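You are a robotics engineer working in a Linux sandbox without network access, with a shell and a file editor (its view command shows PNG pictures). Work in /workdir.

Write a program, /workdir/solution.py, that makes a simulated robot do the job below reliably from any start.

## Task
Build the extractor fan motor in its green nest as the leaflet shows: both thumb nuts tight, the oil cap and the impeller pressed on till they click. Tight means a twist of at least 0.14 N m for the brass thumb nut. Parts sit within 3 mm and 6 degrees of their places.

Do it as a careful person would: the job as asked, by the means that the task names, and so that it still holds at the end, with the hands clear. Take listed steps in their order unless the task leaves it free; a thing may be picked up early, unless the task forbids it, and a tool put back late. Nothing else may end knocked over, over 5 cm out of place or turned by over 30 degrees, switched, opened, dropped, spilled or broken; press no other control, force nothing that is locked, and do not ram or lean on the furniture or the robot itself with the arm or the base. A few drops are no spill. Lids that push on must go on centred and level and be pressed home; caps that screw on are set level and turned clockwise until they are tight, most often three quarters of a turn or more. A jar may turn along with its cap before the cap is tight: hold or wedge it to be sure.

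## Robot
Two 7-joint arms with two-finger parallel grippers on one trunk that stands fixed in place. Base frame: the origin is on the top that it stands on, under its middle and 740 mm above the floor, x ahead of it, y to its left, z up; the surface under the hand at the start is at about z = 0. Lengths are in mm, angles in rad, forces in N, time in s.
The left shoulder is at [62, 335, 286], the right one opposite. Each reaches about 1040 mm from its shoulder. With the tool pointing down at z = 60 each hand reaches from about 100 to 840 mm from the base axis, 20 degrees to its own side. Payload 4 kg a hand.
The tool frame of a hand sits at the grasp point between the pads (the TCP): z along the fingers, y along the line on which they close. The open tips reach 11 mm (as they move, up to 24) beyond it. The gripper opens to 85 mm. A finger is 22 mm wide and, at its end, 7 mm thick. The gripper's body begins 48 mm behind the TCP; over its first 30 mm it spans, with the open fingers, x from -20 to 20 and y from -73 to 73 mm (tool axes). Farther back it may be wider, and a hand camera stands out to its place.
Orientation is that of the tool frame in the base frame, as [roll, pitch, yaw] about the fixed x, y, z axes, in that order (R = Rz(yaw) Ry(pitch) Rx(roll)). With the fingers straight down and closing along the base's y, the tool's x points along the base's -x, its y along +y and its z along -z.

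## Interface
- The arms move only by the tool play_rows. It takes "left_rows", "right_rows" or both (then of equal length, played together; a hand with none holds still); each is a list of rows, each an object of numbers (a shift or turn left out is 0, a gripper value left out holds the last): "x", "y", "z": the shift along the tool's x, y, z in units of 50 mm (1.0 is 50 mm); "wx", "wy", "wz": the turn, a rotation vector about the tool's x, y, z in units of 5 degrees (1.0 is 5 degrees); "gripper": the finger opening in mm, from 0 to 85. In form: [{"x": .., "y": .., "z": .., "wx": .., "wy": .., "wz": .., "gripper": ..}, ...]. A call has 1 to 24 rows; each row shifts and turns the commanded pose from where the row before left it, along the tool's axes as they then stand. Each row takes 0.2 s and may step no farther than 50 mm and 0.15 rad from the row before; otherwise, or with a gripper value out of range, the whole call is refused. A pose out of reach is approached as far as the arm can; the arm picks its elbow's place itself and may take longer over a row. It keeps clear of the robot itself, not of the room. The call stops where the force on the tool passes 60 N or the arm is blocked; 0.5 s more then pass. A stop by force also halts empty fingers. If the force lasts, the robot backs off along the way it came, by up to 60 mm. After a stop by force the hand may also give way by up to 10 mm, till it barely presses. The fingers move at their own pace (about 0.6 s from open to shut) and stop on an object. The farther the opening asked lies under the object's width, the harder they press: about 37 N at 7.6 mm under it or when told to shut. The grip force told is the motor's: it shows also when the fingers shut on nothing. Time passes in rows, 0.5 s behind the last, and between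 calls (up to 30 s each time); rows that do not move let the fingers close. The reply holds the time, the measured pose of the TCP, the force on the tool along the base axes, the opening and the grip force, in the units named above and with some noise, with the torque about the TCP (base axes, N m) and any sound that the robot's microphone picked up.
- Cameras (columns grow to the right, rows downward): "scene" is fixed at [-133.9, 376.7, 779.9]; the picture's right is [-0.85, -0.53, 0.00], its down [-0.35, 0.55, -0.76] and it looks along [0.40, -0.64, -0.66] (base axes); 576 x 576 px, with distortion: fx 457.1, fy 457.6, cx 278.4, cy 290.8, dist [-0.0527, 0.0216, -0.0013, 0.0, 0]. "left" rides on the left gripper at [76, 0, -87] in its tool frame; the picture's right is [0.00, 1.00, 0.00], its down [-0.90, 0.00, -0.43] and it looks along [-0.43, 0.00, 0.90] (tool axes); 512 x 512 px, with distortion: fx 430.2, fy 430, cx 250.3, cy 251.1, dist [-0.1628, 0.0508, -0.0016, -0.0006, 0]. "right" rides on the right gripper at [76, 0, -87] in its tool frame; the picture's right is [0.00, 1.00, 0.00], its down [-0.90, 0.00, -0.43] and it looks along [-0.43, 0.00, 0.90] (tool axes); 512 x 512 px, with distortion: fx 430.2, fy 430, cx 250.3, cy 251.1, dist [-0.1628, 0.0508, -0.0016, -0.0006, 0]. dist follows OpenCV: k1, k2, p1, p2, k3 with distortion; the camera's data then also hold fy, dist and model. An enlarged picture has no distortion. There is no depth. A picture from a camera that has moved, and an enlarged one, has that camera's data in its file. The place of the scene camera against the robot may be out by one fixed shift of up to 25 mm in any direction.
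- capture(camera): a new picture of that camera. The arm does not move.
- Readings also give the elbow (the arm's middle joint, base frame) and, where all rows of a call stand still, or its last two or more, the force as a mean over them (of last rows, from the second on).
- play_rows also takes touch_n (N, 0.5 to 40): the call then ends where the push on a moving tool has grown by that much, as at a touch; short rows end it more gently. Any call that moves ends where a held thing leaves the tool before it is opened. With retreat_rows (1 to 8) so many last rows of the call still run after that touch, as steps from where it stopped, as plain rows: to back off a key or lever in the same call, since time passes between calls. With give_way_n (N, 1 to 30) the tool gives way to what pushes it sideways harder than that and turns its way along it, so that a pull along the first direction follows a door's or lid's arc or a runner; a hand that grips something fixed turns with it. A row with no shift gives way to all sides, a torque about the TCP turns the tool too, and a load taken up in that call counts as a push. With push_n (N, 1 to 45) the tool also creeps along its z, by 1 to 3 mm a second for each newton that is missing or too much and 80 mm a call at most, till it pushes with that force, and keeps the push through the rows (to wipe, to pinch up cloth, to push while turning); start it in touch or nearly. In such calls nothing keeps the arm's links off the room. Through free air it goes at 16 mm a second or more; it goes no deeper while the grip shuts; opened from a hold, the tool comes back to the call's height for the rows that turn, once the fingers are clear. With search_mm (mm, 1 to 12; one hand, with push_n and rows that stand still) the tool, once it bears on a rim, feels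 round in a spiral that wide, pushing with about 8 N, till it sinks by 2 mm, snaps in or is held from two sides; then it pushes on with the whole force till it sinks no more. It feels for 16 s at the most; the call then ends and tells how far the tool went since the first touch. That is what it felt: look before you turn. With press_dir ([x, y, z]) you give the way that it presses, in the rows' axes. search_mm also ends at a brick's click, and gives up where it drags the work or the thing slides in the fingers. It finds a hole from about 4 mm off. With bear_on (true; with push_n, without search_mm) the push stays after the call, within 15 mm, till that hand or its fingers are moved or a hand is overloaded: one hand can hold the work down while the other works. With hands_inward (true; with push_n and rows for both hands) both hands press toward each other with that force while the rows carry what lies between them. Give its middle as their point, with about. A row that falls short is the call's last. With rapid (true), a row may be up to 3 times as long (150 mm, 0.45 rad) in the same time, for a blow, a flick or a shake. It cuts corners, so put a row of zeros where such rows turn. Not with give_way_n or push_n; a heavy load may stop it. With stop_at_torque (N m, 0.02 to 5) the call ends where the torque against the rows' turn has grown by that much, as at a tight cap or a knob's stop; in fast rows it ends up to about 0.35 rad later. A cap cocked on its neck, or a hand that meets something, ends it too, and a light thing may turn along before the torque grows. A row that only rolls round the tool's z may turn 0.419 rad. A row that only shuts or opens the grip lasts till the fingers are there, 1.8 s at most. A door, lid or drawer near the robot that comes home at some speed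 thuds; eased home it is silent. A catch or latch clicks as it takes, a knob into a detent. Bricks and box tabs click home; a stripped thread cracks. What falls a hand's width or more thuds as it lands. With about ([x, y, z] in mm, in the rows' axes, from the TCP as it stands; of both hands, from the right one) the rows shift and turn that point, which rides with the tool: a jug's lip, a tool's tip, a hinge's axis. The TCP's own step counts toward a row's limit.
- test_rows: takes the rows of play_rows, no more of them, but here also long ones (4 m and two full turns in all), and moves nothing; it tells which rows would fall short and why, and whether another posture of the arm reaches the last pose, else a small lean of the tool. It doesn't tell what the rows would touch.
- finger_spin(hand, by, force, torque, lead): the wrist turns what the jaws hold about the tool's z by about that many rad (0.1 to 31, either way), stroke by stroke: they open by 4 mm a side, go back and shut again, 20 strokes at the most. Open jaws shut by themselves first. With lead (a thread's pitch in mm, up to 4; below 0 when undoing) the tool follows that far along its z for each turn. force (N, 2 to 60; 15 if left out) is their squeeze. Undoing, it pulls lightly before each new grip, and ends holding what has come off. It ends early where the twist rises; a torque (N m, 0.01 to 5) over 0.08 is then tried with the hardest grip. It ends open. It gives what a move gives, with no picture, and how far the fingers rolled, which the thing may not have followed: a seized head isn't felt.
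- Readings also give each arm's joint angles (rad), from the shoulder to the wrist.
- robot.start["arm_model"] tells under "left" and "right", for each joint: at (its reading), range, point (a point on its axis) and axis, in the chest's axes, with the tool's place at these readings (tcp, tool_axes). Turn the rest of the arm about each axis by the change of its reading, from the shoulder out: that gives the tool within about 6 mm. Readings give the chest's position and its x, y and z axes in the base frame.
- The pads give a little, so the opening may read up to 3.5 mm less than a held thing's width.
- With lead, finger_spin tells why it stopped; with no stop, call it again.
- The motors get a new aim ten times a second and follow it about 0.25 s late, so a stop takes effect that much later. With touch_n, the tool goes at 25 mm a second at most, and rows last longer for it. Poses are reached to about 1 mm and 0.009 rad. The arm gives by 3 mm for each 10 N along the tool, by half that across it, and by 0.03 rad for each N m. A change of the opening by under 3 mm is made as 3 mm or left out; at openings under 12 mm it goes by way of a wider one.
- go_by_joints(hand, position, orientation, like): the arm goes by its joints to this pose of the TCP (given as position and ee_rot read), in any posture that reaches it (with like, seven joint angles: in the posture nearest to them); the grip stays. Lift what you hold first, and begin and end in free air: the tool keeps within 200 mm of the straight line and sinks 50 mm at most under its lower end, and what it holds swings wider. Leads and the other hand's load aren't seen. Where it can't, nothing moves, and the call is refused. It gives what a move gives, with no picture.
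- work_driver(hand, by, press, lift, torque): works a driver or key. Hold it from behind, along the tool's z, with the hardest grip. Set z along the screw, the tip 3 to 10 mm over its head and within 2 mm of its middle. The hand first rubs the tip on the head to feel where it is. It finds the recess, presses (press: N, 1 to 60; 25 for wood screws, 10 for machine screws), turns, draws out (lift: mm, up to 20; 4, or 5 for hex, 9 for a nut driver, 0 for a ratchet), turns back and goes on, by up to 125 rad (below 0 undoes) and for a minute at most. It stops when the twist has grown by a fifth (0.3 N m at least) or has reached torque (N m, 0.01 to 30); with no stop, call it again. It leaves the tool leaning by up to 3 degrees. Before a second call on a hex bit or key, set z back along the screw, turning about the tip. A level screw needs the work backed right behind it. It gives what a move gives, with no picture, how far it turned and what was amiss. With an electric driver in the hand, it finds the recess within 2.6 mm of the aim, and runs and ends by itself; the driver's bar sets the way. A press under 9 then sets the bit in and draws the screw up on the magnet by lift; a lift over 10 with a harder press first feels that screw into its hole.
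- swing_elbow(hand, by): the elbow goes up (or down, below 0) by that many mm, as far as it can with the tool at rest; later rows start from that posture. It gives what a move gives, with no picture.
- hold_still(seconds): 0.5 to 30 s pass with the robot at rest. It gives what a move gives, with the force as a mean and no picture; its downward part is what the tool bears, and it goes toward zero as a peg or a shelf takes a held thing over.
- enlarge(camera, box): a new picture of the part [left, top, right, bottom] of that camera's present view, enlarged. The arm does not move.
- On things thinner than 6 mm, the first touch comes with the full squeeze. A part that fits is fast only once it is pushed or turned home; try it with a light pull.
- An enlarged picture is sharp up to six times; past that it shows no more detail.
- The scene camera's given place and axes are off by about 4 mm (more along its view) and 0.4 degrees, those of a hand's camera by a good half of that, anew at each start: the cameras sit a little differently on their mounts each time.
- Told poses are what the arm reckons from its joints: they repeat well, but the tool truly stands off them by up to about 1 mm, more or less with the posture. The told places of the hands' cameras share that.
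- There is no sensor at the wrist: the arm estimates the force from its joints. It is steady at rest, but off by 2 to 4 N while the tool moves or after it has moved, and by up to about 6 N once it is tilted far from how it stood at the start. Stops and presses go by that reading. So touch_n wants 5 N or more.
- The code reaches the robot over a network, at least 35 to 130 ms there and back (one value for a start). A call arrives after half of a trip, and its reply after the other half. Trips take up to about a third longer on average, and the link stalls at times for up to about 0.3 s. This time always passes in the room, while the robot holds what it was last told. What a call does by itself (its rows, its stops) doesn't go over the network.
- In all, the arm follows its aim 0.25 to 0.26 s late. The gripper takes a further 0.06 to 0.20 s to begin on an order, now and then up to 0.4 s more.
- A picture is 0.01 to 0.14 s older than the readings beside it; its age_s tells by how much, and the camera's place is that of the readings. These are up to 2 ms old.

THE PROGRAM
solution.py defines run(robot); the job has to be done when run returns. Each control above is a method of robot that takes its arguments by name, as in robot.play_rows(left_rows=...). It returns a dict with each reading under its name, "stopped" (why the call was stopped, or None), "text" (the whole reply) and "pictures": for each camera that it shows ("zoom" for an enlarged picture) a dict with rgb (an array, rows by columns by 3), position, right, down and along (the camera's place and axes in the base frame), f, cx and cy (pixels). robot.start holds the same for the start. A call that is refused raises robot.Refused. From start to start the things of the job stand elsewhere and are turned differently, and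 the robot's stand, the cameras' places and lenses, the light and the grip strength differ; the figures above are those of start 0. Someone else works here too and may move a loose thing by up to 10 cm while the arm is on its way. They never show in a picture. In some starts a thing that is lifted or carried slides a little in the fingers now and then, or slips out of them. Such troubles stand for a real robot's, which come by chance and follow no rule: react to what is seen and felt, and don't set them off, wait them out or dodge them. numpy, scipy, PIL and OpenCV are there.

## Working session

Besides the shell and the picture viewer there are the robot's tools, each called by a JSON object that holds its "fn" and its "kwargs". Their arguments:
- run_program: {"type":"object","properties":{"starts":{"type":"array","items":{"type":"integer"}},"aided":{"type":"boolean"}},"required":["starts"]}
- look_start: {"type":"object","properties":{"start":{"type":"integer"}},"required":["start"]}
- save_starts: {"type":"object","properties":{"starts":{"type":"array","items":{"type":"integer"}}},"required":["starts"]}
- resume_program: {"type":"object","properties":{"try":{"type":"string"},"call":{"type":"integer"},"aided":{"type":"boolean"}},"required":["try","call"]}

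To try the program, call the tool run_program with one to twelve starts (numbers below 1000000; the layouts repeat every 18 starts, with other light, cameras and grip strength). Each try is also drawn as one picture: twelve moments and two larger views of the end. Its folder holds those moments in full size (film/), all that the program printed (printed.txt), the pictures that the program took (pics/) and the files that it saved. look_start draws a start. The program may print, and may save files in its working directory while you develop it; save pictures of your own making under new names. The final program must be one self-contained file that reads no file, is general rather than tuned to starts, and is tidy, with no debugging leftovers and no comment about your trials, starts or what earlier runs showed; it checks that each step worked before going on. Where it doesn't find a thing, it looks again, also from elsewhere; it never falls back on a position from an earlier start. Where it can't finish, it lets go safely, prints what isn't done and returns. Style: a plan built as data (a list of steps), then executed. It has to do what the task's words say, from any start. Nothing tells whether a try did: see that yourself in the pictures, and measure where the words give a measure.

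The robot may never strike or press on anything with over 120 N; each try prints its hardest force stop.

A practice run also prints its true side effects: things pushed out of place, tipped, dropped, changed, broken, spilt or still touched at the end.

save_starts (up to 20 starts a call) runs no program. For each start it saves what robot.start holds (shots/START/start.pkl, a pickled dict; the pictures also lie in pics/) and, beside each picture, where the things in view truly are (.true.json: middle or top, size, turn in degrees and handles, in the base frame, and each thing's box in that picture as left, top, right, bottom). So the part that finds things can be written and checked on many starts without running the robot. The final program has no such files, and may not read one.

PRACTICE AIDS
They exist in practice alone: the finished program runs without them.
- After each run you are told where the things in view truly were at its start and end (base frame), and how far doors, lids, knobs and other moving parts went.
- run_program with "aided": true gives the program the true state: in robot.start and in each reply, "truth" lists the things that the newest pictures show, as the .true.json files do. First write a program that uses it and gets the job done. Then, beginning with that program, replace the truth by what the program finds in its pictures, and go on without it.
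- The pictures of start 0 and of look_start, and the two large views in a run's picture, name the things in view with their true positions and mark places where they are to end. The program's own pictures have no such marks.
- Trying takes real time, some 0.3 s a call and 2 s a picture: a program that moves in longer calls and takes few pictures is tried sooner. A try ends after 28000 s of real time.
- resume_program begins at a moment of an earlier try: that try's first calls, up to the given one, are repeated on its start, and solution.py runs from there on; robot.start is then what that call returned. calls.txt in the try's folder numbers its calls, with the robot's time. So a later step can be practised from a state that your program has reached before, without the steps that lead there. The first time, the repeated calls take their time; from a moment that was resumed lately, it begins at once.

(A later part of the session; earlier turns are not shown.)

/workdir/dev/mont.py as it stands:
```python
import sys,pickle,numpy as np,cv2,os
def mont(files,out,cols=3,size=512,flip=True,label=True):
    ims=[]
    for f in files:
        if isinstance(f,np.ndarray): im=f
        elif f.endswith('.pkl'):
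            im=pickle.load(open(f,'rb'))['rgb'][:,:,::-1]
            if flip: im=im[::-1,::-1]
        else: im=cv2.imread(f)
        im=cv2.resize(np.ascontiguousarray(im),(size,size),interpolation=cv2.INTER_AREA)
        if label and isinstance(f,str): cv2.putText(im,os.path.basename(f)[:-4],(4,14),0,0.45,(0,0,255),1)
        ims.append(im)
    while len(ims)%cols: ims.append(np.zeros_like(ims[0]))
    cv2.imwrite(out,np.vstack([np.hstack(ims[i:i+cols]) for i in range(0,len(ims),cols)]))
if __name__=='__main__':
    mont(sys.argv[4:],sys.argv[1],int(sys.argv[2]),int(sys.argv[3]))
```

```bash
cd /workdir; sed -n 1,330p src/60_building.py
```

```text
# ---------------------------------------------------------------- the plan

@dataclass
class Step:
    """A part goes to place (mm) on the part of the step named by onto, and slides for the last entry mm of its way.

    finish is 'set', 'screw' or 'press'; lean is how far the hand may lean from the part's axis; short is how far
    over its place the part may stand before it is finished; a part that spins can be turned out of true by a touch.
    """
    name: str
    kind: Kind
    onto: str
    place: tuple
    entry: float
    finish: str = 'set'
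    lean: float = 0.0
    on_shaft: bool = False
    short: float = 3.0
    spins: bool = False


PLAN = [
    Step('studded bracket', BRACKET, 'nest', (0, 0, 10), 8, lean=0.35),
    Step('lower bush', BUSH, 'studded bracket', (0, 0, 3), 9, lean=0.35),
    Step('stator core', CORE, 'studded bracket', (0, 0, 26), 45.5, lean=0.35),
    Step('field coil', COIL, 'stator core', (0, 35, -7), 23, lean=0.35),
    Step('rotor', ROTOR, 'lower bush', (0, 0, 3), 36, lean=0.97),
    Step('spacer', SPACER, 'rotor', (0, 0, 39), 56, on_shaft=True),
    Step('bridge bracket', BRIDGE, 'studded bracket', (0, 0, 42), 45, lean=0.35, on_shaft=True),
    Step('first thumb nut', NUT, 'studded bracket', (STUD_X, 0, 61), 10, 'screw', short=7.3),
    Step('second thumb nut', NUT, 'studded bracket', (-STUD_X, 0, 61), 10, 'screw', short=7.3),
    Step('upper bush', BUSH, 'bridge bracket', (0, 0, 18), 41, on_shaft=True),
    Step('felt ring', FELT, 'upper bush', (0, 0, 17), 24, on_shaft=True),
    Step('oil cap', CAP, 'bridge bracket', (0, 0, 27), 32, 'press', on_shaft=True, short=5),
    Step('impeller', IMPELLER, 'rotor', (0, 0, 83), 12, 'press', on_shaft=True, short=5, spins=True),
]

LOOKOUTS = [(-1.15, 225, 390), (-0.85, 470, 345), (-0.3, 470, 345), (-0.3, 225, 390),
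            (0.3, 470, 345), (0.85, 470, 345), (0.5, 225, 390), (1.15, 225, 390)]
OTHER_LOOKOUTS = [(bearing, 350, 370) for bearing in (1.0, 0.55, 0.0, -0.55, -1.0)]
HIGH, CLEAR, LOOK_GAP, NEAR, ATTEMPTS = 290.0, 180.0, 12.0, 45.0, 12
PITCH, STROKE, SNUG_TWIST, FULL_TWIST = 0.8, 4.5, 0.2, 0.27


# ---------------------------------------------------------------- doing it

class Builder:
    def __init__(self, robot):
        self.arms = [Arm(robot, 'right'), Arm(robot, 'left')]
        self.bench = Bench([(0, 0, 72)] + [(*arm.shoulder[:2], 52) for arm in self.arms])
        self.placed, self.searched = {}, []
        self.active, self.hold, self.lost_at, self.drags = self.arms[1], None, None, 0

    # ---- moving about

    def use(self, arm):
        """Gets the other hand out of the way."""
        if self.active is not arm:
            self.park()
            self.active = arm

    def park(self):
        self.visit(self.active, PARKED[self.active.side])

    def visit(self, arm, lookout):
        """Takes the open hand to a lookout. Once it is up, it goes by the joints, which sets the arm straight."""
        self.use(arm)
        goal = arm.tool_at(*lookout)
        if arm.tool.p[2] < HIGH:
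            with suppress(Trouble):
                self.travel(arm, goal, OPEN)
        if arm.tool.p[2] > CLEAR:
            with suppress(Trouble):
                arm.swing_to(goal)
        self.travel(arm, goal, OPEN)

    def travel(self, arm, goal, opening=None):
        """Takes the hand to the goal over what stands on the way; with a part in it, slowly and low."""
        self.use(arm)
        stride = 24.0 if self.hold else 48.0
        blocks = BODY + finger_blocks(*sorted([arm.width, opening or arm.width]))
        if self.hold:
            cloud = self.hold.kind.shape.cloud
            cloud = self.hold.held(np.vstack([cloud, cloud - UP * (self.hold.grip.slack - Grip.slack)]))
            blocks.append(np.column_stack([cloud.min(0), cloud.max(0)]).ravel())
        points = np.vstack([self.bench.heaps] + [thing.cloud for thing in self.bench.things])

        def clear_height(tool):
            tool = tool.raised(12 + self.bench.tallest_near(tool.p) - lowest(tool, blocks))
            while clearance(tool, blocks, points) < 10 and tool.p[2] < 400:
                tool = tool.raised(8)
            return tool.p[2]

        route = arm.route(goal, stride)
        level = np.array([tool.p for tool in route])
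        needed = np.array([clear_height(tool) for tool in route])
        needed[-1] = max(needed[-1], goal.p[2])
        distances = np.linalg.norm((level[:, None] - level)[..., :2], axis=2)
        heights = (needed - np.maximum(distances - stride, 0)).max(1)
        heights[0] = max(heights[0], level[0, 2])
        if not self.hold:
            heights = np.maximum(heights, level[:, 2])
        arm.go(*map(arm.raised_to, route[::2], heights[::2]), goal, opening=opening, stride=stride)
        arm.raise_elbow()

    # ---- looking around

    def look_from(self, arm, lookouts):
        views = []
        for lookout in lookouts:
            with suppress(Trouble):
                self.visit(arm, lookout)
                views += [arm.picture(box) for box in ([0, 5, 300, 305], [212, 5, 512, 305])]
        if not views:
            raise Trouble(f'the {arm.side} arm does not get to where it should look from')
        return views

    def calibrate(self, arm):
        """Calibrates the arm's camera, against another background if need be."""
        for lookout in (PARKED[arm.side], *LOOKOUTS[2:4], OTHER_LOOKOUTS[2]):
            with suppress(Trouble):
                self.visit(arm, lookout)
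                if arm.calibrate():
                    return
        raise Trouble(f'the {arm.side} camera does not show its fingers clearly')

    def prepare(self):
        """Calibrates the cameras and surveys the table."""
        for arm in reversed(self.arms):
            arm.follow([arm.raised_to(arm.tool, max(arm.tool.p[2], HIGH + 45))])
            self.calibrate(arm)
        views = []
        for lookouts in (LOOKOUTS, OTHER_LOOKOUTS):
            views += self.look_from(self.arms[0], lookouts)
            self.bench.update(views)
            if self.bench.nest:
                self.placed['nest'] = self.bench.nest
                return
        raise Trouble('the nest is not to be seen')

    def lookouts_round(self, point, *offsets):
        """An arm and its lookouts at some (sideways, outward) offsets from a point, with the camera turned alike.

        Toward a far point the hand leans out.
        """
        arm = self.arms[int(point[1] > 0)]
        x, y, _ = point - arm.shoulder
        bearing, lookouts = math.atan2(y, x), []
        for sideways, outward in offsets:
            distance = np.clip(math.hypot(x, y) + outward, 225, 780)
            aside = np.clip(arm.outward * (bearing + sideways / distance), -1.25, 1.5) * arm.outward
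            lean = min(0, (480 - distance) / 700)
            lookouts.append((aside, min(distance, 480), 390 if distance < 300 else 345, 0, lean, bearing - aside))
        return arm, lookouts

    def inspect(self, kind, point):
        """Looks closely, from three sides, for a thing of that kind near a point; tells whether it is found."""
        arm, lookouts = self.lookouts_round(point, (-110, -40), (0, 90), (110, -40))
        corners = point + np.array(list(itertools.product((-1, 1), (-1, 1), (0, 0.5)))) * (NEAR + kind.size / 4)
        views = []
        for lookout in lookouts:
            self.visit(arm, lookout)
            views.append(arm.look_at(corners, 0))
        if self.bench.nest.views_of(views, 0.4):
            self.refit(self.bench.fixed, views, (2, 2, 1), 0.003, 0.01, span=4)
        return self.bench.identify(kind, views, point, NEAR)

    def settle_doubts(self, kind):
        for thing in [thing for thing in self.bench.loose if thing.kind is kind and thing.doubtful]:
            self.bench.loose.remove(thing)
            self.inspect(kind, thing.middle)

    def search(self, kind, near):
        """Looks for a missing thing: round where it was last, over the whole table, then closely, place by place.

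        A search that follows a fruitless one goes on to other places.
        """
        bench = self.bench

        def found_at(places, most):
            self.settle_doubts(kind)
            fresh = (place for place in places if bench.missing(kind)
                     and all(np.abs(place - other)[:2].max() > 0.6 * NEAR for other in self.searched))
            for place in itertools.islice(fresh, most):
                self.searched.append(place)
                self.inspect(kind, place)
            return not bench.missing(kind)

        bench.update(self.look_from(*self.lookouts_round(near, (-60, 45), (60, 45))))
        stages = [(bench.hunches[kind], 1), (bench.oddities(near, new=True), 2), ([near * (1, 1, 0)], 1)]
        if not any(found_at(*stage) for stage in stages):
            bench.update(self.look_from(self.arms[0], LOOKOUTS))
            grid = [bench.nest.pose(1.6 * NEAR * np.array([i, j + 0.2, 0])) for i in range(-4, 5) for j in range(-3, 3)]
            grid.sort(key=lambda place: np.linalg.norm(place - near))
            stages = [(bench.hunches[kind], 3), (bench.oddities(near, new=True), 4), (grid, 1),
                      (bench.oddities(near, new=False), 5), (grid, 13)]
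            if not any(found_at(*stage) for stage in stages):
                bench.mirages = []
                return
        self.searched = []

    def locate(self, kind):
        """The loose things of a kind, the one nearest to the nest first; they are looked for if none is known."""
        def known():
            return [thing for thing in self.bench.loose if thing.kind is kind]

        last = [thing.middle for thing in known()] + [self.bench.nest.middle]
        self.settle_doubts(kind)
        if not known():
            self.search(kind, last[0])
        if not known():
            raise Trouble(f'no {kind.name} is to be seen')
        return sorted(known(), key=lambda thing: np.linalg.norm(thing.middle - self.bench.nest.middle))

    # ---- picking up

    def lose_sight(self, thing, why):
        self.bench.loose.remove(thing)
        self.lost_at = thing.middle
        raise Trouble(why)

    def see_closely(self, arm, thing):
        """The thing's pose from near by."""
        view = arm.look_at(thing.cloud, 30)
        shape, covers = thing.kind.shape, [other.body for other in self.bench.things if other is not thing]
        resting = fit(shape, thing.pose, [view], (4, 4, 1.0), 0.002, 0.1, covers, span=8)
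        leaning = fit(shape, resting.pose, [view], (2, 2, 1.5), 0.15, 0.1, covers)
        seen = leaning if leaning.score > resting.score + 0.06 else resting
        if seen.score < (0.35 if Thing(thing.kind, seen.pose).has_its_colour([view]) else 0.43):
            self.bench.mirages.append(thing.middle)
            self.lose_sight(thing, f'the {thing.kind.name} is no longer where it was')
        return seen.pose

    def pick(self, thing, hold):
        arm, tool = hold.arm, hold.tool_for(thing.pose)
        rise = max(50.0, thing.cloud[:, 2].max() - lowest(tool, finger_blocks(hold.opening, hold.opening)) + 20)
        self.travel(arm, tool.shifted(-rise * tool.R[:, 2]), hold.opening)
        thing.pose = self.see_closely(arm, thing)
        tool = hold.tool_for(thing.pose)
        above = tool.shifted(-(rise - 10) * tool.R[:, 2])
        arm.go(above)
        arm.follow([tool], stride=5.0, touch_n=9)
        if np.linalg.norm(arm.tool.p - tool.p) > 2.5:
            arm.follow([above], stride=12.0)
            self.lose_sight(thing, f'the fingers met something on their way to the {thing.kind.name}')
        arm.set_fingers(hold.grip.shut)
        if not hold.as_planned:
            arm.set_fingers(hold.opening)
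            arm.follow([above], stride=12.0)
            self.lose_sight(thing, f'the fingers did not close on the {thing.kind.name} as they should')
        self.bench.loose.remove(thing)
        self.hold, hold.tilt_at_pick = hold, thing.pose.tilt
        arm.go(arm.aim.raised(25), stride=12.0)
        self.check_grip()

    def check_grip(self):
        if not self.hold.as_planned:
            raise Trouble(f'the fingers no longer hold the {self.hold.kind.name} as they should')

    def see_held(self):
        """Finds how the thing really sits between the fingers; it may have slid or swung there."""
        hold, arm = self.hold, self.hold.arm
        self.check_grip()
        cloud = hold.pose(hold.kind.shape.cloud)
        view = arm.look_at(np.vstack([cloud, cloud - 6 * UP]), 16)
        seen = fit([hold.squashed], hold.pose, [view], 1.5, 0.02, 0.02, span=4)
        if seen.score < 0.5 or np.linalg.norm(seen.pose.p - hold.pose.p) > 2.5:
            slid = best(fit([hold.squashed], pose, [view], 2.5, 0.06, 0.06, span=5) for pose in hold.slid_poses())
            slid = fit([hold.squashed], slid.pose, [view], 2.5, 0.06, 0.06)
            seen = slid if slid.score > seen.score + 0.03 else seen
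        if seen.score < 0.33:
            raise Trouble(f'the {hold.kind.name} is not to be seen between the fingers')
        hold.held = arm.tool.inverse() @ seen.pose

    def let_go(self):
        arm = self.active
        if self.hold:
            arm.set_fingers(max(arm.width, self.hold.grip.width) + 4)
            self.hold = None
        arm.go(arm.tool.raised(65), stride=20.0)

    def lay_down(self, pose, doubtful=False):
        """Sets the held thing down by touch; where it can't be seen in the fingers, by touch alone."""
        hold, arm = self.hold, self.hold.arm
        self.bench.spent.append(pose(hold.kind.shape.middle))
        self.travel(arm, hold.tool_for(pose.raised(hold.grip.slack + 18)))
        with suppress(Trouble):
            self.see_held()
            arm.go(hold.tool_for(pose.raised(6)))
        if not hold.on_something:
            raise Trouble(f'the {hold.kind.name} has left the fingers')
        arm.follow([hold.tool_for(pose.raised(-1.2))], stride=2.0, touch_n=7)
        self.bench.loose.append(Thing(hold.kind, pose, doubtful or max(hold.tilt_at_pick, pose.tilt) > 0.3))
        self.let_go()

    def drag(self, thing):
        """Draws a thing that the fingers can't get round away from its neighbours."""
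        way = way_to_drag(thing, self.arms, self.bench, self.drags)
        self.drags += 1
        if way is None:
            raise Trouble(f'the hands cannot get at the {thing.kind.name}')
        arm, tool, shift = way
        self.travel(arm, tool.raised(45), TIP_GAP)
        before, thing.pose = thing.middle, self.see_closely(arm, thing)
        tool = tool.shifted(thing.middle - before)
        arm.go(tool.raised(8))
        thing.doubtful = True
        arm.follow([tool.raised(-4)], stride=2.0, touch_n=6)
        arm.follow([arm.aim.shifted(shift)], stride=3.0, push_n=7)
        thing.pose = thing.pose.shifted(0.75 * shift)
        arm.go(arm.tool.raised(40), stride=12.0)

    def fetch(self, step):
        """Picks the step's part up so that it can go to its seat, by way of the table if need be; gives the seat."""
        def direct(thing):
            return way_to_seat(thing, self.seat(step), step.lean, self.arms, self.bench)

        def detours(things):
            for moves, thing in itertools.product((1, 2), things):
                yield thing, way_round(thing, direct, moves, self.arms, self.bench)
            for thing in things:
                yield thing, way_aside(thing, self.arms, self.bench)

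        for _ in range(6):
            things = self.locate(step.kind)
            for thing in things:
                if way := direct(thing):
                    self.pick(thing, way[0])
```

```bash
cd /workdir; sed -n 331,600p src/60_building.py
```

```text
                    return way[1]
            for thing, way in detours(things):
                if way:
                    self.pick(thing, way[0])
                    self.lay_down(way[1])
                    break
            else:
                self.drag(things[0])
        raise Trouble(f'the {step.kind.name} will not lie so that it can be taken')

    # ---- building in

    def seat(self, step):
        base = self.placed[step.onto]
        return standing(*base.pose(step.place), (base if base.kind.folds else self.bench.nest).pose.yaw)

    def held_covers(self):
        return [(self.hold.kind.shape, self.hold.pose)] if self.hold else []

    def refit(self, things, views, slack, tilt, spin, span=0.0, pivot=None, covers=()):
        """Moves some things as one to where the views show them; gives the score."""
        first = things[0].pose
        covers = [*covers, *self.held_covers(), *(other.body for other in self.bench.fixed if other not in things)]
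        seen = fit([(thing.kind.shape, first.inverse() @ thing.pose) for thing in things], first, views,
                   slack, tilt, spin, covers, span, pivot)
        if seen.score > 0.25:
            for thing in things:
                thing.pose = seen.pose @ first.inverse() @ thing.pose
        return seen.score

    def see_assembly(self, arm, covers=()):
        """Corrects where the nest and all in it stand, as this arm reckons from where it is now."""
        bench = self.bench
        view = arm.look_at(np.vstack([thing.cloud for thing in bench.fixed]))
        if self.refit(bench.fixed, [view], (2, 2, 1), 0.003, 0.01, span=4, covers=covers) <= 0.25:
            raise Trouble('the nest is not clearly to be seen')
        if bench.built:
            view = arm.look_at(np.vstack([thing.cloud for thing in bench.built]))
            self.refit(bench.built, [view], (0.5, 0.5, 0.05), 0.002, 0.01, covers=covers)

    def see_shaft(self, arm):
        """Where the shaft's top end stands: the rotor may lean in its bush."""
        rotor = self.placed['rotor']
        view = arm.look_at(rotor.pose(SHAFT_END.cloud), 20)
        seen = fit(SHAFT_END, rotor.pose, [view], (2, 2, 0.05), 0.01, 0.01, self.held_covers(), span=4)
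        return (seen.pose if seen.score > 0.4 else rotor.pose)((0, 0, SHAFT_TOP))

    def insert(self, step, seat):
        """Takes the held part over its seat, lines it up by sight and lets it down by touch."""
        hold, arm = self.hold, self.hold.arm
        turned = standing(0, 0, 0, (self.seat(step).inverse() @ seat).yaw)
        hover = step.entry + hold.grip.slack + LOOK_GAP
        self.travel(arm, hold.tool_for(seat.raised(hover)))
        arm.heard = ''
        for _ in range(3):
            for gaps in ([9], [6.5, 4.5, 2.5]):
                self.see_held()
                room = hold.room(seat, self.bench.obstacles(seat.p), hold.grip.width + 3)
                if hold.lean > step.lean + 0.3 or room < -1:
                    raise Trouble(f'the {step.name} has shifted too far in the fingers')
                self.see_assembly(arm)
                seat = self.seat(step) @ turned
                if len(gaps) == 1:
                    aside = (self.see_shaft(arm) - seat.p) * (1, 1, 0) if step.on_shaft else 0
                mouth = seat.raised(step.entry).shifted(aside)
                for gap in gaps:
                    arm.go(hold.tool_for(mouth.raised(gap)), stride=12.0)
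            path = [mouth.raised(-4), seat.raised(step.entry - 9)] if step.on_shaft else []
            if self.slide_down(seat, [pose for pose in path if pose.p[2] > seat.p[2]], step.short):
                return hold.pose
            arm.go(arm.aim.raised(hover - (hold.pose.p[2] - seat.p[2])), stride=10.0)
        raise Trouble(f'the {step.name} does not go into its place')

    def slide_down(self, seat, path, short):
        """Lowers the part along the path till it is at most short of the seat; on a rim it feels for the hole."""
        hold, arm = self.hold, self.hold.arm

        def gap():
            self.check_grip()
            return hold.pose.p[2] - seat.p[2]

        for _ in range(4):
            ahead = [pose for pose in path if pose.p[2] < hold.pose.p[2] - 1] + [seat.raised(-4)]
            arm.follow([hold.tool_for(pose) for pose in ahead], stride=2.5, touch_n=7)
            met = gap()
            for options in ({}, {'search_mm': 3}):
                if gap() > max(short, met - 2):
                    arm.push(10, **options)
            if not short < gap() < met - 2:
                return gap() <= short and apart(hold.pose.p, seat.p) < 4
            arm.follow([arm.aim.raised(1.5)])
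        return False

    def screw(self, step, nut):
        """Runs the nut down in light strokes, with the hand on the stud's axis, and then tightens it."""
        arm, width, seat = self.active, step.kind.grips[0].width, self.seat(step)
        arm.set_fingers(width + 7)
        self.hold, spin = None, arm.posture(arm.tool)[5]
        arm.go(arm.upright([*nut.p[:2], seat.p[2] + 10.5 + tip_reach(width)], spin), stride=12.0)
        arm.roll(spin - STROKE / 2)
        for _ in range(math.ceil(2 * math.pi * (nut.p[2] - seat.p[2]) / PITCH / STROKE)):
            arm.roll(STROKE, width - 3)
            if arm.width < width - 2:
                raise Trouble('the nut is no longer between the fingers')
            arm.roll(-STROKE, width + 6)
        for _ in range(4):
            reply = arm.call('finger_spin', by=6.0, force=15.0, torque=SNUG_TWIST, lead=PITCH)
            if 'twist' in (reply['stopped'] or ''):
                arm.call('finger_spin', by=0.7, force=15.0, torque=FULL_TWIST)
                return
        raise Trouble('the nut does not come tight')

    def press(self, step, pose):
        """Pushes the part home till it clicks: in the grip at first, then with the finger tips on its top."""
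        def clicked():
            return 'snap' in arm.heard or 'click' in arm.heard

        arm, seat = self.active, self.seat(step)
        if self.hold and not clicked():
            arm.push(16, rows=10)
        if not clicked():
            height = seat.p[2] + step.short + step.kind.shape.high[2] + tip_reach(TIP_GAP) + 4
            top = arm.upright([*pose.p[:2], height], arm.posture(arm.tool)[5])
            if self.hold:
                self.let_go()
            arm.set_fingers(TIP_GAP)
            arm.go(top)
            arm.follow([top.raised(-step.short - 6)], stride=2.5, touch_n=7)
        for force in (22, 30, 40):
            if not clicked():
                arm.push(force, rows=10)
        if not clicked():
            raise Trouble('it does not click')

    def turn_back(self, step):
        """Where a part has spun with the shaft, takes it by its hub and turns it back to how it should stand."""
        arm, seat, kind, grip = self.active, self.seat(step), step.kind, step.kind.grips[0]
        covers = [thing.body for thing in self.bench.fixed]
        for _ in range(3):
            view = arm.look_at(seat(kind.shape.cloud), 20)
            seen = best(fit(kind.shape, seat @ standing(0, 0, 0, yaw), [view], 1.0, 0.02, 0.06, covers, span=3)
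                        for yaw in np.arange(0, 2 * math.pi / kind.folds, 0.105))
            off = offset(kind, seen.pose, seat)
            if seen.score < 0.4 or abs(off.yaw) < 0.035:
                return
            hub = seen.pose(grip.point) + UP * (tip_reach(grip.width) - grip.bite)
            tool = arm.upright(hub, arm.posture(arm.tool)[5])
            arm.go(tool.raised(20), opening=grip.width + 10)
            arm.go(tool, stride=6.0)
            arm.roll(off.yaw, grip.width - 3)
            arm.set_fingers(grip.width + 6)
            self.let_go()

    def confirm(self, step, pose):
        """Checks by sight that the part sits in its place, and takes it for built in."""
        arm, seat = self.active, self.seat(step)
        turned = standing(0, 0, 0, step.kind.folds and (seat.inverse() @ pose).yaw)
        thing = Thing(step.kind, seat @ turned)
        self.see_assembly(arm, [thing.body])
        thing.pose = self.seat(step) @ turned
        views = [arm.look_at(thing.cloud, 20)]
        score = self.refit([thing], views, (0.6, 0.6, 1.0), 0.02, 0.02, span=3)
        off = offset(step.kind, thing.pose, self.seat(step))
        if score < 0.4 or np.linalg.norm(off.p) > 2.5 or off.tilt > 0.08 or step.kind.folds and abs(off.yaw) > 0.09:
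            raise Trouble(f'the {step.name} does not sit in its place')
        thing.pose = self.seat(step) @ standing(*off.p[:2], 0, off.yaw)
        self.refit([thing], views, (0.5, 0.5, 0.02), 0.001, 0.01)
        self.bench.built.append(thing)
        self.placed[step.name] = thing

    # ---- setting things right

    def free_hand(self):
        """Takes the hand up and lays aside what it still holds."""
        arm, hold = self.active, self.hold
        arm.refresh()
        if hold and not hold.on_something:
            self.lost_at, self.hold = hold.pose.p, None
        if not self.hold:
            arm.set_fingers(arm.width + 4)
        rise = 25 if hold and apart(arm.tool.p, self.bench.nest.middle) > 110 else 150
        arm.unhindered(arm.follow([arm.tool.raised(np.clip(CLEAR + 10 - arm.tool.p[2], 2, rise))], stride=12.0))
        if self.hold:
            with suppress(Trouble):
                self.see_held()
            way = next(ways_to_lay(Thing(hold.kind, hold.pose), [hold], self.bench, (*hold.kind.rests, None)), None)
            if way is None:
                raise Trouble(f'there is no place to lay the {hold.kind.name} down')
            self.lay_down(way[1], doubtful=True)

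    def find_in_place(self, step):
        """The part's pose if it is on its way down to its seat, or there; else None."""
        arm, seat, shape = self.arms[0], self.seat(step), step.kind.shape
        self.travel(arm, arm.upright(seat.p + UP * (step.entry + shape.high[2] + 55)), OPEN)
        self.see_assembly(arm)
        seat = self.seat(step)
        view = arm.look_at(np.vstack([seat(shape.cloud), seat.raised(step.entry)(shape.cloud)]), 16)
        covers = [thing.body for thing in self.bench.fixed]
        seen = best(fit(shape, seat.raised(height), [view], (0.5, 0.5, 2), 0.02, 0.02, covers)
                    for height in np.arange(0, step.entry, 2.5))
        return seen.pose if seen.score > 0.45 and seen.pose.p[2] > seat.p[2] - 2.5 else None

    def recover(self, step):
        """Frees the hand after a mishap and looks for the part; gives its pose if it is in its place."""
        self.free_hand()
        if self.active.askew:
            self.park()
        near, self.lost_at = self.seat(step).p if self.lost_at is None else self.lost_at, None
        if self.bench.missing(step.kind) and apart(near, self.seat(step).p) < 25:
            if pose := self.find_in_place(step):
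                if pose.p[2] - self.seat(step).p[2] < step.short:
                    return pose
                self.bench.loose.append(Thing(step.kind, pose))
        if self.bench.missing(step.kind):
            self.search(step.kind, near)
        return None

    # ---- the steps

    def carry_out(self, step):
        self.bench.spent, self.bench.mirages, self.searched, self.drags = [], [], [], 0
        for attempt in range(ATTEMPTS):
            try:
                pose = self.recover(step) if attempt else None
                pose = pose or self.insert(step, self.fetch(step))
                if step.finish != 'set':
                    getattr(self, step.finish)(step, pose)
                self.let_go()
                if step.spins:
                    self.turn_back(step)
                self.confirm(step, pose)
                return
            except Trouble as trouble:
                print(f'{step.name}: {trouble}')
        raise Trouble(f'the {step.name} could not be built in')

    def stand_down(self):
        """Leaves the hands empty and clear of the work."""
        for _ in range(3):
            with suppress(Trouble):
                if self.hold:
                    self.free_hand()
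                self.park()
                return


def run(robot):
    builder = Builder(robot)
    try:
        builder.prepare()
        for step in PLAN:
            builder.carry_out(step)
    except Exception as trouble:
        print(f'Stopped: {trouble}.')
    builder.stand_down()
    undone = [step.name for step in PLAN if step.name not in builder.placed]
    print(f'Not built in: {", ".join(undone)}.' if undone else 'The motor is built.')
```

```bash
cd /workdir; ls runs/053_start1039 runs/053_start1039/pics | head -30; ls runs/053_start1039/pics | wc -l; cat runs/053_start1039/printed.txt; cat dev/t61.py; cat dev/t62.py; cat dev/lib.py
```

```text
runs/053_start1039:
calls.txt
film
film.png
pics
printed.txt
solution.py

runs/053_start1039/pics:
000_left.json
000_left.png
000_right.json
000_right.png
000_scene.json
000_scene.png
005_zoom.json
005_zoom.png
006_zoom.json
006_zoom.png
013_zoom.json
013_zoom.png
014_zoom.json
014_zoom.png
017_zoom.json
017_zoom.png
018_zoom.json
018_zoom.png
022_zoom.json
022_zoom.png
023_zoom.json
522
stator core: the stator core is no longer where it was
felt ring: the felt ring is no longer where it was
felt ring: the felt ring is no longer where it was
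felt ring: the fingers did not close on the felt ring as they should
felt ring: the fingers did not close on the felt ring as they should
felt ring: the fingers did not close on the felt ring as they should
felt ring: the felt ring is no longer where it was
felt ring: the felt ring is no longer where it was
felt ring: the felt ring is no longer where it was
felt ring: the felt ring is no longer where it was
felt ring: the felt ring is no longer where it was
felt ring: the felt ring is no longer where it was
felt ring: the felt ring is no longer where it was
Stopped: the felt ring could not be built in.
Not built in: felt ring, oil cap, impeller.
from lib import *
# t61 RUN lo hi : montage of the zoom pictures taken low over the table
D=f'/workdir/runs/{sys.argv[1]}/pics/'; lo,hi=int(sys.argv[2]),int(sys.argv[3]); out=[]
for f in sorted(glob.glob(D+'*_zoom.png'),key=lambda f:int(os.path.basename(f).split('_')[0])):
    n=int(os.path.basename(f).split('_')[0])
    if lo<=n<=hi:
        j=json.load(open(f.replace('.png','.json'))); R=np.column_stack([j['right'],j['down'],j['along']]); tool=Pose(j['position'],R)@CAM0.inverse()
        if tool.p[2]<200: out.append(f); print(n,tool.p.round().astype(int),round(math.degrees(math.acos(min(1,-tool.R[2,2])))),end='; ')
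mont(out[:40],'/workdir/tmp/m.png',8,200)
from lib import *
D=f'/workdir/runs/049_start1036/pics/'; L=[]
for f in sorted(glob.glob(D+'*_zoom.png'),key=lambda f:int(os.path.basename(f).split('_')[0])):
    n=int(os.path.basename(f).split('_')[0])
    if 436<=n<=692:
        v=View(pic(f)); tool=v.camera@CAM0.inverse(); L.append((n,v,tool))
b=true_builder(10); B=b.bench; B.loose=[]
i=0; ims=[]
while i<len(L):
    n,v,tool=L[i]
    if tool.p[2]<200: print('   low',n,tool.p.round(),tool.R[:,2]); i+=1; continue
    g=[x[1].ground(x[1].size/2) for x in L[i:i+3]]
    if all(x[2].p[2]>200 for x in L[i:i+3]) and np.ptp(g,axis=0).max()<40:
        V=[x[1] for x in L[i:i+3]]; c=np.mean(g,0); r=B.identify(FELT,V,c,45)
        if r: t=B.loose.pop(); print(n,'found',t.middle.round(),'axis',t.pose.R[:,2]); u=V[1].project(t.middle[None])[0].astype(int); ims.append(cv2.resize(cv2.copyMakeBorder(np.ascontiguousarray(V[1].rgb[...,::-1]),80,80,80,80,0)[u[1]:u[1]+160,u[0]:u[0]+160],(160,160)))
        else: print(n,'none',c.round())
        i+=3
    else: i+=1
cv2.imwrite('/workdir/tmp/m.png',np.hstack(ims))
import sys,pickle,json,glob,time,os
for _f in sorted(glob.glob('/workdir/src/*.py')): exec(compile(open(_f).read(),_f,'exec'))
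from mont import mont
np.set_printoptions(precision=2,suppress=True,linewidth=200)
def load(f): return pickle.load(open(f,'rb'))
def over(view,bodies,covers=(),z=1,col=(255,0,255),im=None):
    if im is None: im=cv2.resize(np.ascontiguousarray(view.rgb[:,:,::-1]),None,fx=z,fy=z,interpolation=cv2.INTER_CUBIC)
    pts,_=view.visible(bodies,covers)
    for u in (view.project(pts)+.5)*z-.5:
        i,j=int(round(u[0])),int(round(u[1])); im[j:j+1+(z>1),i:i+1+(z>1)]=col
    return im
def pic(path):
    d=json.load(open(path.replace('.png','.json'))); d={k:(np.array(v) if isinstance(v,list) else v) for k,v in d.items()}
    d['rgb']=cv2.imread(path)[:,:,::-1].copy(); return d
CAM0=Pose([76,0,-87],np.array([[0,1,0],[-0.9022,0,-0.4313],[-0.4313,0,0.9022]]).T)
def bright(im,g=.6): return (255*(im/255.)**g).astype(np.uint8)
def kept(f):
    d=load(f); v=View(dict(rgb=d['rgb'],position=d['p'],right=d['R'][:,0],down=d['R'][:,1],along=d['R'][:,2],f=d['f'],cx=d['c'][0],cy=d['c'][1]))
    if 'tool' in d: v.tool=Pose(*d['tool']); v.covers=[(fingers_shape(round(d['w'],1)),v.tool)]
    v.more=d; return v
NAMES={'studded bracket':BRACKET,'bronze bush':BUSH,'stator core':CORE,'field coil':COIL,'small cage rotor':ROTOR,'shaft spacer':SPACER,'bridge bracket':BRIDGE,'felt oil ring':FELT,'brass thumb nut':NUT,'oil cap':CAP,'impeller':IMPELLER,'rotor block':BLOCK}
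def truth(s):
    out=[]
    for f in glob.glob(f'/workdir/shots/{s%18}/pics/*.true.json'):
        for t in json.load(open(f))['things']:
            if t['name'] in NAMES and not any(np.linalg.norm(np.subtract(t['centre'],c))<3 for _,c in out): out.append((NAMES[t['name']],np.array(t['centre'])))
    b={0:(470,-105),1:(470,-105),8:(470,-105),9:(470,-105),15:(470,-105),5:(520,-355),10:(470,-505),11:(470,-305)}.get(s%18,(520,-255) if s%18 in(6,7,13,16) else (520,-155))
    return out+[(NEST,np.array([b[0]-144+12.5,b[1]-51,17]))]
def survey(s):
    d=sorted(glob.glob(f'/workdir/runs/*_start{s}/sv0.pkl'))[-1][:-7]
    return [kept(f) for f in sorted(glob.glob(d+'sv*.pkl'))]
def draw_bench(B):
    im=np.where(cv2.morphologyEx((~B.open).astype(np.uint8),cv2.MORPH_OPEN,np.ones((3,3),np.uint8))[...,None]==0,220,90).astype(np.uint8).repeat(3,2); im=cv2.resize(im,None,fx=3,fy=3,interpolation=cv2.INTER_NEAREST)
    for t in B.things:
        c=((t.cloud[:,:2]-B.ORIGIN)/B.CELL*3+1).astype(int); im[c[:,0],c[:,1]]=(0,0,255) if t.pose.tilt<.2 else (255,0,0)
    return np.ascontiguousarray(im[::-1,::-1][90:780,350:1250])
def compare(B,s):
    T=truth(s); out=[]
    for t in B.things:
        d=min([np.linalg.norm((t.middle-c)[:2]) for k,c in T if k is t.kind]+[999])
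        if 6<d<300 or t.pose.tilt>.2: out.append(f'ODD {t.kind.name} {t.middle.round()} tilt {t.pose.tilt:.2f} d={d:.0f}')
    return out+[f'missing {k.name}' for k in KINDS if B.missing(k)]
class Mock:
    def __init__(s,n): s.start=load(f'/workdir/shots/{n%18}/start.pkl')
def builder(s,views=None):
    b=Builder(Mock(s)); f=f'/workdir/tmp/bench{s}.pkl'
    if views is None and os.path.exists(f):
        d=load(f); K={k.name:k for k in KINDS}; B=b.bench
        B.open,B.heaps,B.used=d['open'],d['heaps'],d['used']
        for n,p,R in d['things']:
            t=Thing(K[n],Pose(p,R))
            if K[n] is NEST: B.nest=t
            else: B.loose.append(t)
    else:
        B=b.bench; B.update(views or survey(s))
        pickle.dump(dict(open=B.open,heaps=B.heaps,used=B.used,things=[(t.kind.name,t.pose.p,t.pose.R) for t in B.things]),open(f,'wb'))
    b.placed['nest']=b.bench.nest
    return b
def truth_full(s):
    out=[]
    for f in glob.glob(f'/workdir/shots/{s%18}/pics/*.true.json'):
        for t in json.load(open(f))['things']:
            if t['name'] in NAMES and not any(np.linalg.norm(np.subtract(t['centre'],o['centre']))<3 for o in out): out.append(t)
    return out
def true_builder(s):
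    b=Builder(Mock(s)); B=b.bench
    for o in truth_full(s):
        k=NAMES[o['name']]; rest=k.resting(SIDE if o['tilt']>45 else 0); P=standing(0,0,0,math.radians(o['yaw']))@rest
        P=P.shifted([*(np.array(o['centre'])-P(k.shape.middle))[:2],0]); B.loose.append(Thing(k,P))
    c=[c for k,c in truth(s) if k is NEST][0]
    B.nest=Thing(NEST,standing(c[0]-12.5,c[1],0,-math.pi/2)); b.placed['nest']=B.nest
    B.used=np.array([t.middle[:2] for t in B.things])
    g=B.ground; B.open=(g[...,0]>-20)&(g[...,0]<c[0]+225)&(g[...,1]<160)&(abs(g[...,1]-(c[1]-250))>8)
    unknown=(~B.open).astype(np.uint8); depth=cv2.distanceTransform(unknown,cv2.DIST_L2,5)*B.CELL
    tops=(g+np.clip(1.6*depth,22,290)[...,None]*UP)[::2,::2]; B.heaps=tops[(depth[::2,::2]>0)&(depth[::2,::2]<220)]
    return b
def dry_run(b,verbose=True):
    out=[]
    def pick(thing,hold):
        b.bench.loose.remove(thing); b.hold=hold; out.append(f'{hold.arm.side[0]}{math.degrees(hold.lean):.0f}'+('' if hold.grip is hold.kind.grips[0] else '*%d'%hold.kind.grips.index(hold.grip)))
    def lay_down(pose):
        b.bench.spent.append(pose(b.hold.kind.shape.middle)); b.bench.loose.append(Thing(b.hold.kind,pose)); b.hold=None; out.append('>')
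    def drag(thing):
        way=way_to_drag(thing,b.arms,b.bench,0)
        if way is None: raise Trouble('no drag')
        thing.pose=thing.pose.shifted(.75*way[2]); out.append('DRAG')
    b.pick,b.lay_down,b.drag=pick,lay_down,drag
    def locate(kind): return [t for t in b.bench.loose if t.kind is kind]
    b.locate=locate
    for step in PLAN:
        out.append(' '+step.name.split()[-1][:4]+':'); t0=time.time(); b.bench.spent=[]
        try: seat=b.fetch(step)
        except (Trouble,IndexError) as e: out.append(f'FAIL({e})'); seat=b.seat(step)
        if time.time()-t0>4: out.append(f'({time.time()-t0:.0f}s)')
        t=Thing(step.kind,b.seat(step)); b.bench.built.append(t); b.placed[step.name]=t; b.hold=None
    return ''.join(out)
def state(path):
    names={}
    for k in KINDS:
        names[('kind',k.name)]=k
        for i,x in enumerate(k.grips): names[('grip',k.name,i)]=x
    for s in PLAN: names[('step',s.name)]=s
    class U(pickle.Unpickler):
        def persistent_load(self,k): return globals()[k[1]] if k[0]=='class' else names.get(k)
    b=U(open(path,'rb')).load(); b.bench.ground=Bench([]).ground; return b
```

```bash
cd /workdir; cat dev/dbg.py dev/full.py dev/mk.sh dev/e16.py; tail -30 runs/053_start1039/calls.txt | cut -c1-200
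```

```text
# ---- development hooks
import pickle, time, sys
np.set_printoptions(precision=2, suppress=True, linewidth=200)
_fit, _n, _log = fit, [0], open('log.txt', 'w')
_last, _cands, _cal = [''], [], []
def log(*a):
    line = ' '.join(map(str, a))
    if line != _last[0]: _log.write(line + '\n'); _log.flush()
    _last[0] = line
def keep(name, view, **more):
    pickle.dump(dict(rgb=view.rgb, p=view.camera.p, R=view.camera.R, f=view.f, c=view.centre, **more), open(name+'.pkl','wb'))
def fit(bodies, pose, views, slack, tilt, spin, covers=(), span=0.0, pivot=None, rough=False):
    r = _fit(bodies, pose, views, slack, tilt, spin, covers, span, pivot, rough)
    who = sys._getframe(1).f_code.co_name
    if who == '<genexpr>' or who == '<listcomp>': who = sys._getframe(3).f_code.co_name
    if who == 'refit': who = sys._getframe(2).f_code.co_name
    names = [sys._getframe(k).f_code.co_name for k in range(1, 4)]
    if 'settled' in names: _cands.append(r); return r
    if 'calibrate' in names: _cal.append(r.score); return r
    if who not in ('check', 'calibrate', 'best', 'identify'):
        _n[0] += 1
        B = [(bodies, Pose())] if isinstance(bodies, Shape) else bodies
        name = next((k.name for k in KINDS if k.shape is B[0][0]), 'shaft end') + (f'+{len(B)-1}' if len(B) > 1 else '')
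        log(f'  fit{_n[0]:03d} {who} {name} score {r.score:.2f} moved', r.pose(B[0][0].middle) - pose(B[0][0].middle), 'turned', np.degrees(turn_of(r.pose.R @ pose.R.T)), 'at', r.pose.p)
        v = views[0]
        im = cv2.resize((255*(v.rgb[:, :, ::-1]/255.)**.8).astype(np.uint8), None, fx=1.5, fy=1.5, interpolation=cv2.INTER_CUBIC)
        pts, _ = v.visible([(s, r.pose @ p) for s, p in B], covers)
        for u in (v.project(pts)+.5)*1.5-.5:
            i, j = int(round(u[0])), int(round(u[1])); im[j:j+2, i:i+2] = (255, 0, 255)
        cv2.imwrite(f'fit{_n[0]:03d}.jpg', im)
        names = [next((k.name for k in KINDS if k.shape is s), None) for s, _ in B]
        tool = v.covers[0][1] if v.covers else Pose()
        keep(f'fit{_n[0]:03d}', v, tool=(tool.p, tool.R), w=_w[0], start=(pose.p, pose.R), end=(r.pose.p, r.pose.R), bodies=[(n, p.p, p.R) for n, (_, p) in zip(names, B)],
             covers=[(next((k.name for k in KINDS if k.shape is s), None), p.p, p.R) for s, p in covers])
    return r
_w, _read, _t = [85.], Arm.read, {}
def read(self, reply):
    _read(self, reply); _w[0] = self.width
    if reply.get('stopped'): log(f'  t={reply["t"]:.1f}', reply['stopped'].split(';')[0][11:90])
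    for line in reply['text'].splitlines():
        if 'sound' in line or 'heard' in line: log(f'  t={reply["t"]:.1f}', line)
    return reply
Arm.read = read
def traced(cls, name):
    f = getattr(cls, name)
    def g(self, *a, **k):
        t = time.time()
        what = [getattr(x, 'name', None) or getattr(getattr(x, 'kind', None), 'name', '') for x in a]
        more = ''
        for x in a:
            if isinstance(x, Hold): more += f' {x.arm.side} lean {math.degrees(x.lean):.0f} w {x.grip.width} open {x.opening}'
            if isinstance(x, np.ndarray): more += f' {x.round()}'
            if isinstance(x, Thing): more += f' at {x.middle.round()} tilt {math.degrees(x.pose.tilt):.0f}'
        log(f'{name} {what[0] if what else ""}{more} [{t-_t0:.0f}s]')
        return f(self, *a, **k)
    setattr(cls, name, g)
_t0 = time.time()
for _name in ('pick', 'lay_down', 'insert', 'search', 'inspect', 'drag', 'prepare', 'recover', 'screw', 'press', 'confirm'):
    if hasattr(Builder, _name): traced(Builder, _name)
_calibrate = Arm.calibrate
def calibrate(self):
    _cal.clear(); r = _calibrate(self); log('   calibrate', self.side, round(max(_cal), 2), self.mount.p); return r
Arm.calibrate = calibrate
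_slide = Builder.slide_down
def slide_down(self, seat, path, short):
    log('   hover', self.hold.pose.p - seat.p); r = _slide(self, seat, path, short); log('   gap', r, self.hold.pose.p - seat.p); return r
Builder.slide_down = slide_down
_confirm = Builder.confirm
def confirm(self, step, pose):
    _confirm(self, step, pose); off = self.seat(step).inverse() @ self.placed[step.name].pose
    log('   confirm', step.name, '0.0', off.p)
Builder.confirm = confirm
_update, _u = Bench.update, [0]
def update(self, views):
    _u[0] += 1
    for k, v in enumerate(views): keep(f'sv{k}' if _u[0] == 1 else f'look{_u[0]}_{k}', v)
    before = list(self.things)
    _update(self, views)
    log('  update: new', [(t.kind.name, t.middle.round().tolist(), round(math.degrees(t.pose.tilt))) for t in self.things if t not in before] if _u[0] > 1 else '', 'gone', [t.kind.name for t in before if t not in self.things], 'missing', [k.name for k in KINDS if self.missing(k)])
Bench.update = update

_identify, _i = Bench.identify, [0]
def identify(self, kind, views, centre, reach):
    _i[0] += 1; t = time.time()
    true = [(x['centre'], x['tilt'], x['yaw']) for x in _truth.get('now', []) if kind.name.split()[-1] in x['name'] and 'block' not in x['name'] and np.linalg.norm((x['centre'] - centre)[:2]) < 110]
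    for k, v in enumerate(views): keep(f'id{_i[0]:02d}_{k}', v, kind=kind.name, centre=centre, true=true, things=[(x.kind.name, x.pose.p, x.pose.R, x in self.fixed) for x in self.things])
    r = _identify(self, kind, views, centre, reach)
    top = sorted(_cands, key=lambda s: -s.evidence)[:1]; _cands.clear()
    log(f'  id{_i[0]:02d} {r}', [(s.pose(kind.shape.middle).round().tolist(), round(math.degrees(s.pose.tilt)), round(s.score, 2)) for s in top], 'true', true, f'{time.time()-t:.0f}s')
    return r
Bench.identify = identify
_truth = {}
def _named():
    g = globals(); out = {}
    for k in KINDS:
        out[('kind', k.name)] = k
        for i, x in enumerate(k.grips): out[('grip', k.name, i)] = x
    for s in PLAN: out[('step', s.name)] = s
    for n, c in g.items():
        if isinstance(c, type) and c.__module__ == Pose.__module__: out[('class', n)] = c
    return out
class _Counted:
    def __init__(self, robot, n=0): self._r, self._n = robot, n
    def __getattr__(self, name):
        f = getattr(self._r, name)
        if not callable(f) or isinstance(f, type): return f
        def g(*a, **k):
            r = f(*a, **k); self._n += 1; return r
        return g
def checkpoint(b, note=''):
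    robot = b.arms[0].robot; ids = {id(v): k for k, v in _named().items()}; ids[id(robot)] = ('robot',)
    class P(pickle.Pickler):
        def persistent_id(self, o): return ids.get(id(o))
    ground, b.bench.ground = b.bench.ground, None
    with open(f'state{robot._n}.pkl', 'wb') as f: P(f).dump(b)
    b.bench.ground = ground
    log(f'#### checkpoint {robot._n} {note}')
def restore(robot, path):
    robot = _Counted(robot, int(path.split('state')[-1][:-4])); names = _named(); names[('robot',)] = robot
    class U(pickle.Unpickler):
        def persistent_load(self, k): return names[k]
    b = U(open(path, 'rb')).load(); b.bench.ground = Bench([]).ground; _u[0] = 1
    return b

# ---- development main
LAST = 13
_carry = Builder.carry_out
def carry_out(self, step):
    _truth['t0'] = time.time(); checkpoint(self, step.name)
    try: _carry(self, step)
    except Trouble: raise
    except Exception:
        import traceback; log(traceback.format_exc()); _print('CRASH'); raise
Builder.carry_out = carry_out
_print = print
def print(*a):
    log('!!', *a)
    if str(a[0]).startswith(('Stopped', 'Not')): _print(str(a[0])[:90])
_send = Arm.send
def send(self, control, **k):
    if time.time() - _truth.get('t0', time.time()) > 620 or time.time() - _t0 > 2500: raise RuntimeError('out of time')
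    r = _send(self, control, **k)
    if control == 'enlarge':
        _truth['now'] = r.get('truth') or []
        for t in _truth['now']: _truth.setdefault('all', []).append(t)
    if control == 'play_rows' and r[self.side + '_gripper_force'] > _truth.get('grip', 0) + 3 and r[self.side + '_grip_width'] > 8:
        _truth['grip'] = r[self.side + '_gripper_force']; log('   grip force', _truth['grip'])
    return r
Arm.send = send
_recover = Builder.recover
def recover(self, step):
    checkpoint(self, 'recover ' + step.name); log('   hand at', self.active.tool.p)
    _truth['all'] = []
    try: return _recover(self, step)
    finally:
        seen = {(t['name'], *t['centre'], t['tilt']) for t in _truth['all'] if step.kind.name.split()[-1] in t['name'] and 'block' not in t['name']}
        if seen: log('   truth', seen)
Builder.recover = recover
_run = run
def run(robot):
    del PLAN[LAST:]
    try: _run(_Counted(robot))
    except Exception:
        import traceback; log(traceback.format_exc()); _print('CRASH')
#!/bin/bash
# mk.sh extra.py : builds solution.py from src plus a development main
cd /workdir; cat src/*.py ${@/#/dev/} > solution.py; python3 -m py_compile solution.py && wc -l solution.py

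# ---- resume with the slid rotor in the hand
MODE = 'lay'
def run(robot):
    b = restore(robot, '/workdir/runs/050_start1033/state148.pkl'); step = PLAN[4]; arm = b.active = b.arms[0]
    for a in b.arms: a.refresh()
    b.bench.loose = [t for t in b.bench.loose if t.kind is not ROTOR]
    b.hold = Hold(arm, ROTOR, ROTOR.grips[0], Pose((0, 0, tip_reach(6) - 10 + 62), FINGERS_DOWN))
    try:
        if MODE == 'insert':
            arm.go(arm.tool.raised(30))
            pose = b.insert(step, standing(*b.seat(step).p, b.hold.pose.yaw)); b.let_go(); b.confirm(step, pose)
        else:
            b.free_hand(); b.carry_out(step)
        b.stand_down()
    except Exception:
        import traceback; log(traceback.format_exc()); _print('CRASH')
740 1225.6 s play_rows
741 1225.6 s enlarge
742 1227.2 s go_by_joints
743 1228.1 s play_rows
744 1228.2 s enlarge
745 1234.3 s go_by_joints
746 1235.2 s play_rows
747 1235.3 s enlarge
748 1236.9 s go_by_joints
749 1238.1 s play_rows
750 1238.1 s enlarge
751 1239.6 s go_by_joints
752 1240.5 s play_rows
753 1240.6 s enlarge
754 1247.3 s go_by_joints
755 1248.2 s play_rows
756 1248.3 s enlarge
757 1249.9 s go_by_joints
758 1250.8 s play_rows
759 1250.9 s enlarge
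760 1252.4 s go_by_joints
761 1253.4 s play_rows
762 1253.4 s enlarge
763 1260.7 s play_rows
764 1261.4 s play_rows
765 1261.5 s enlarge
766 1265.8 s play_rows
767 1266.5 s play_rows
768 1268.1 s go_by_joints
769 1269.2 s play_rows
```

```bash
cd /workdir/dev; python3 t61.py 053_start1039 330 770
```

```text
354 [ 375 -336  171] 0; 355 [ 375 -336  171] 0; 356 [ 374 -336  171] 0; 358 [ 202 -404   81] 26; 364 [ 302 -158   65] 26; 370 [ 299 -159   84] 0; 378 [ 372 -273  140] 0; 379 [ 372 -273  140] 0; 380 [ 372 -273  140] 0; 382 [ 372 -273  125] 1; 383 [ 372 -273  125] 1; 384 [ 372 -273  125] 1; 416 [ 374 -273  169] 0; 417 [ 374 -273  170] 0; 418 [ 374 -273  170] 0; 421 [477 -63  85] 0; 428 [ 371 -305  169] 0; 429 [ 371 -305  169] 0; 430 [ 371 -305  169] 0; 431 [ 371 -305  169] 0; 433 [ 374 -305  154] 2; 434 [ 374 -305  154] 2; 435 [ 374 -305  154] 2; 442 [ 374 -306  169] 2; 443 [ 374 -306  169] 2; 444 [ 374 -306  169] 2; 474 [ 605 -484   87] 10; 498 [ 601 -442   89] 10; 522 [ 594 -444   88] 18; 579 [ 602 -443   86] 18; 607 [ 606 -487   81] 26; 638 [ 586 -259   70] 39; 665 [ 624 -446   89] 18; 688 [ 591 -115   92] 10; 712 [ 625 -446   87] 18; 739 [ 551 -123   73] 45; 764 [ 617 -378   76] 18; 
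```

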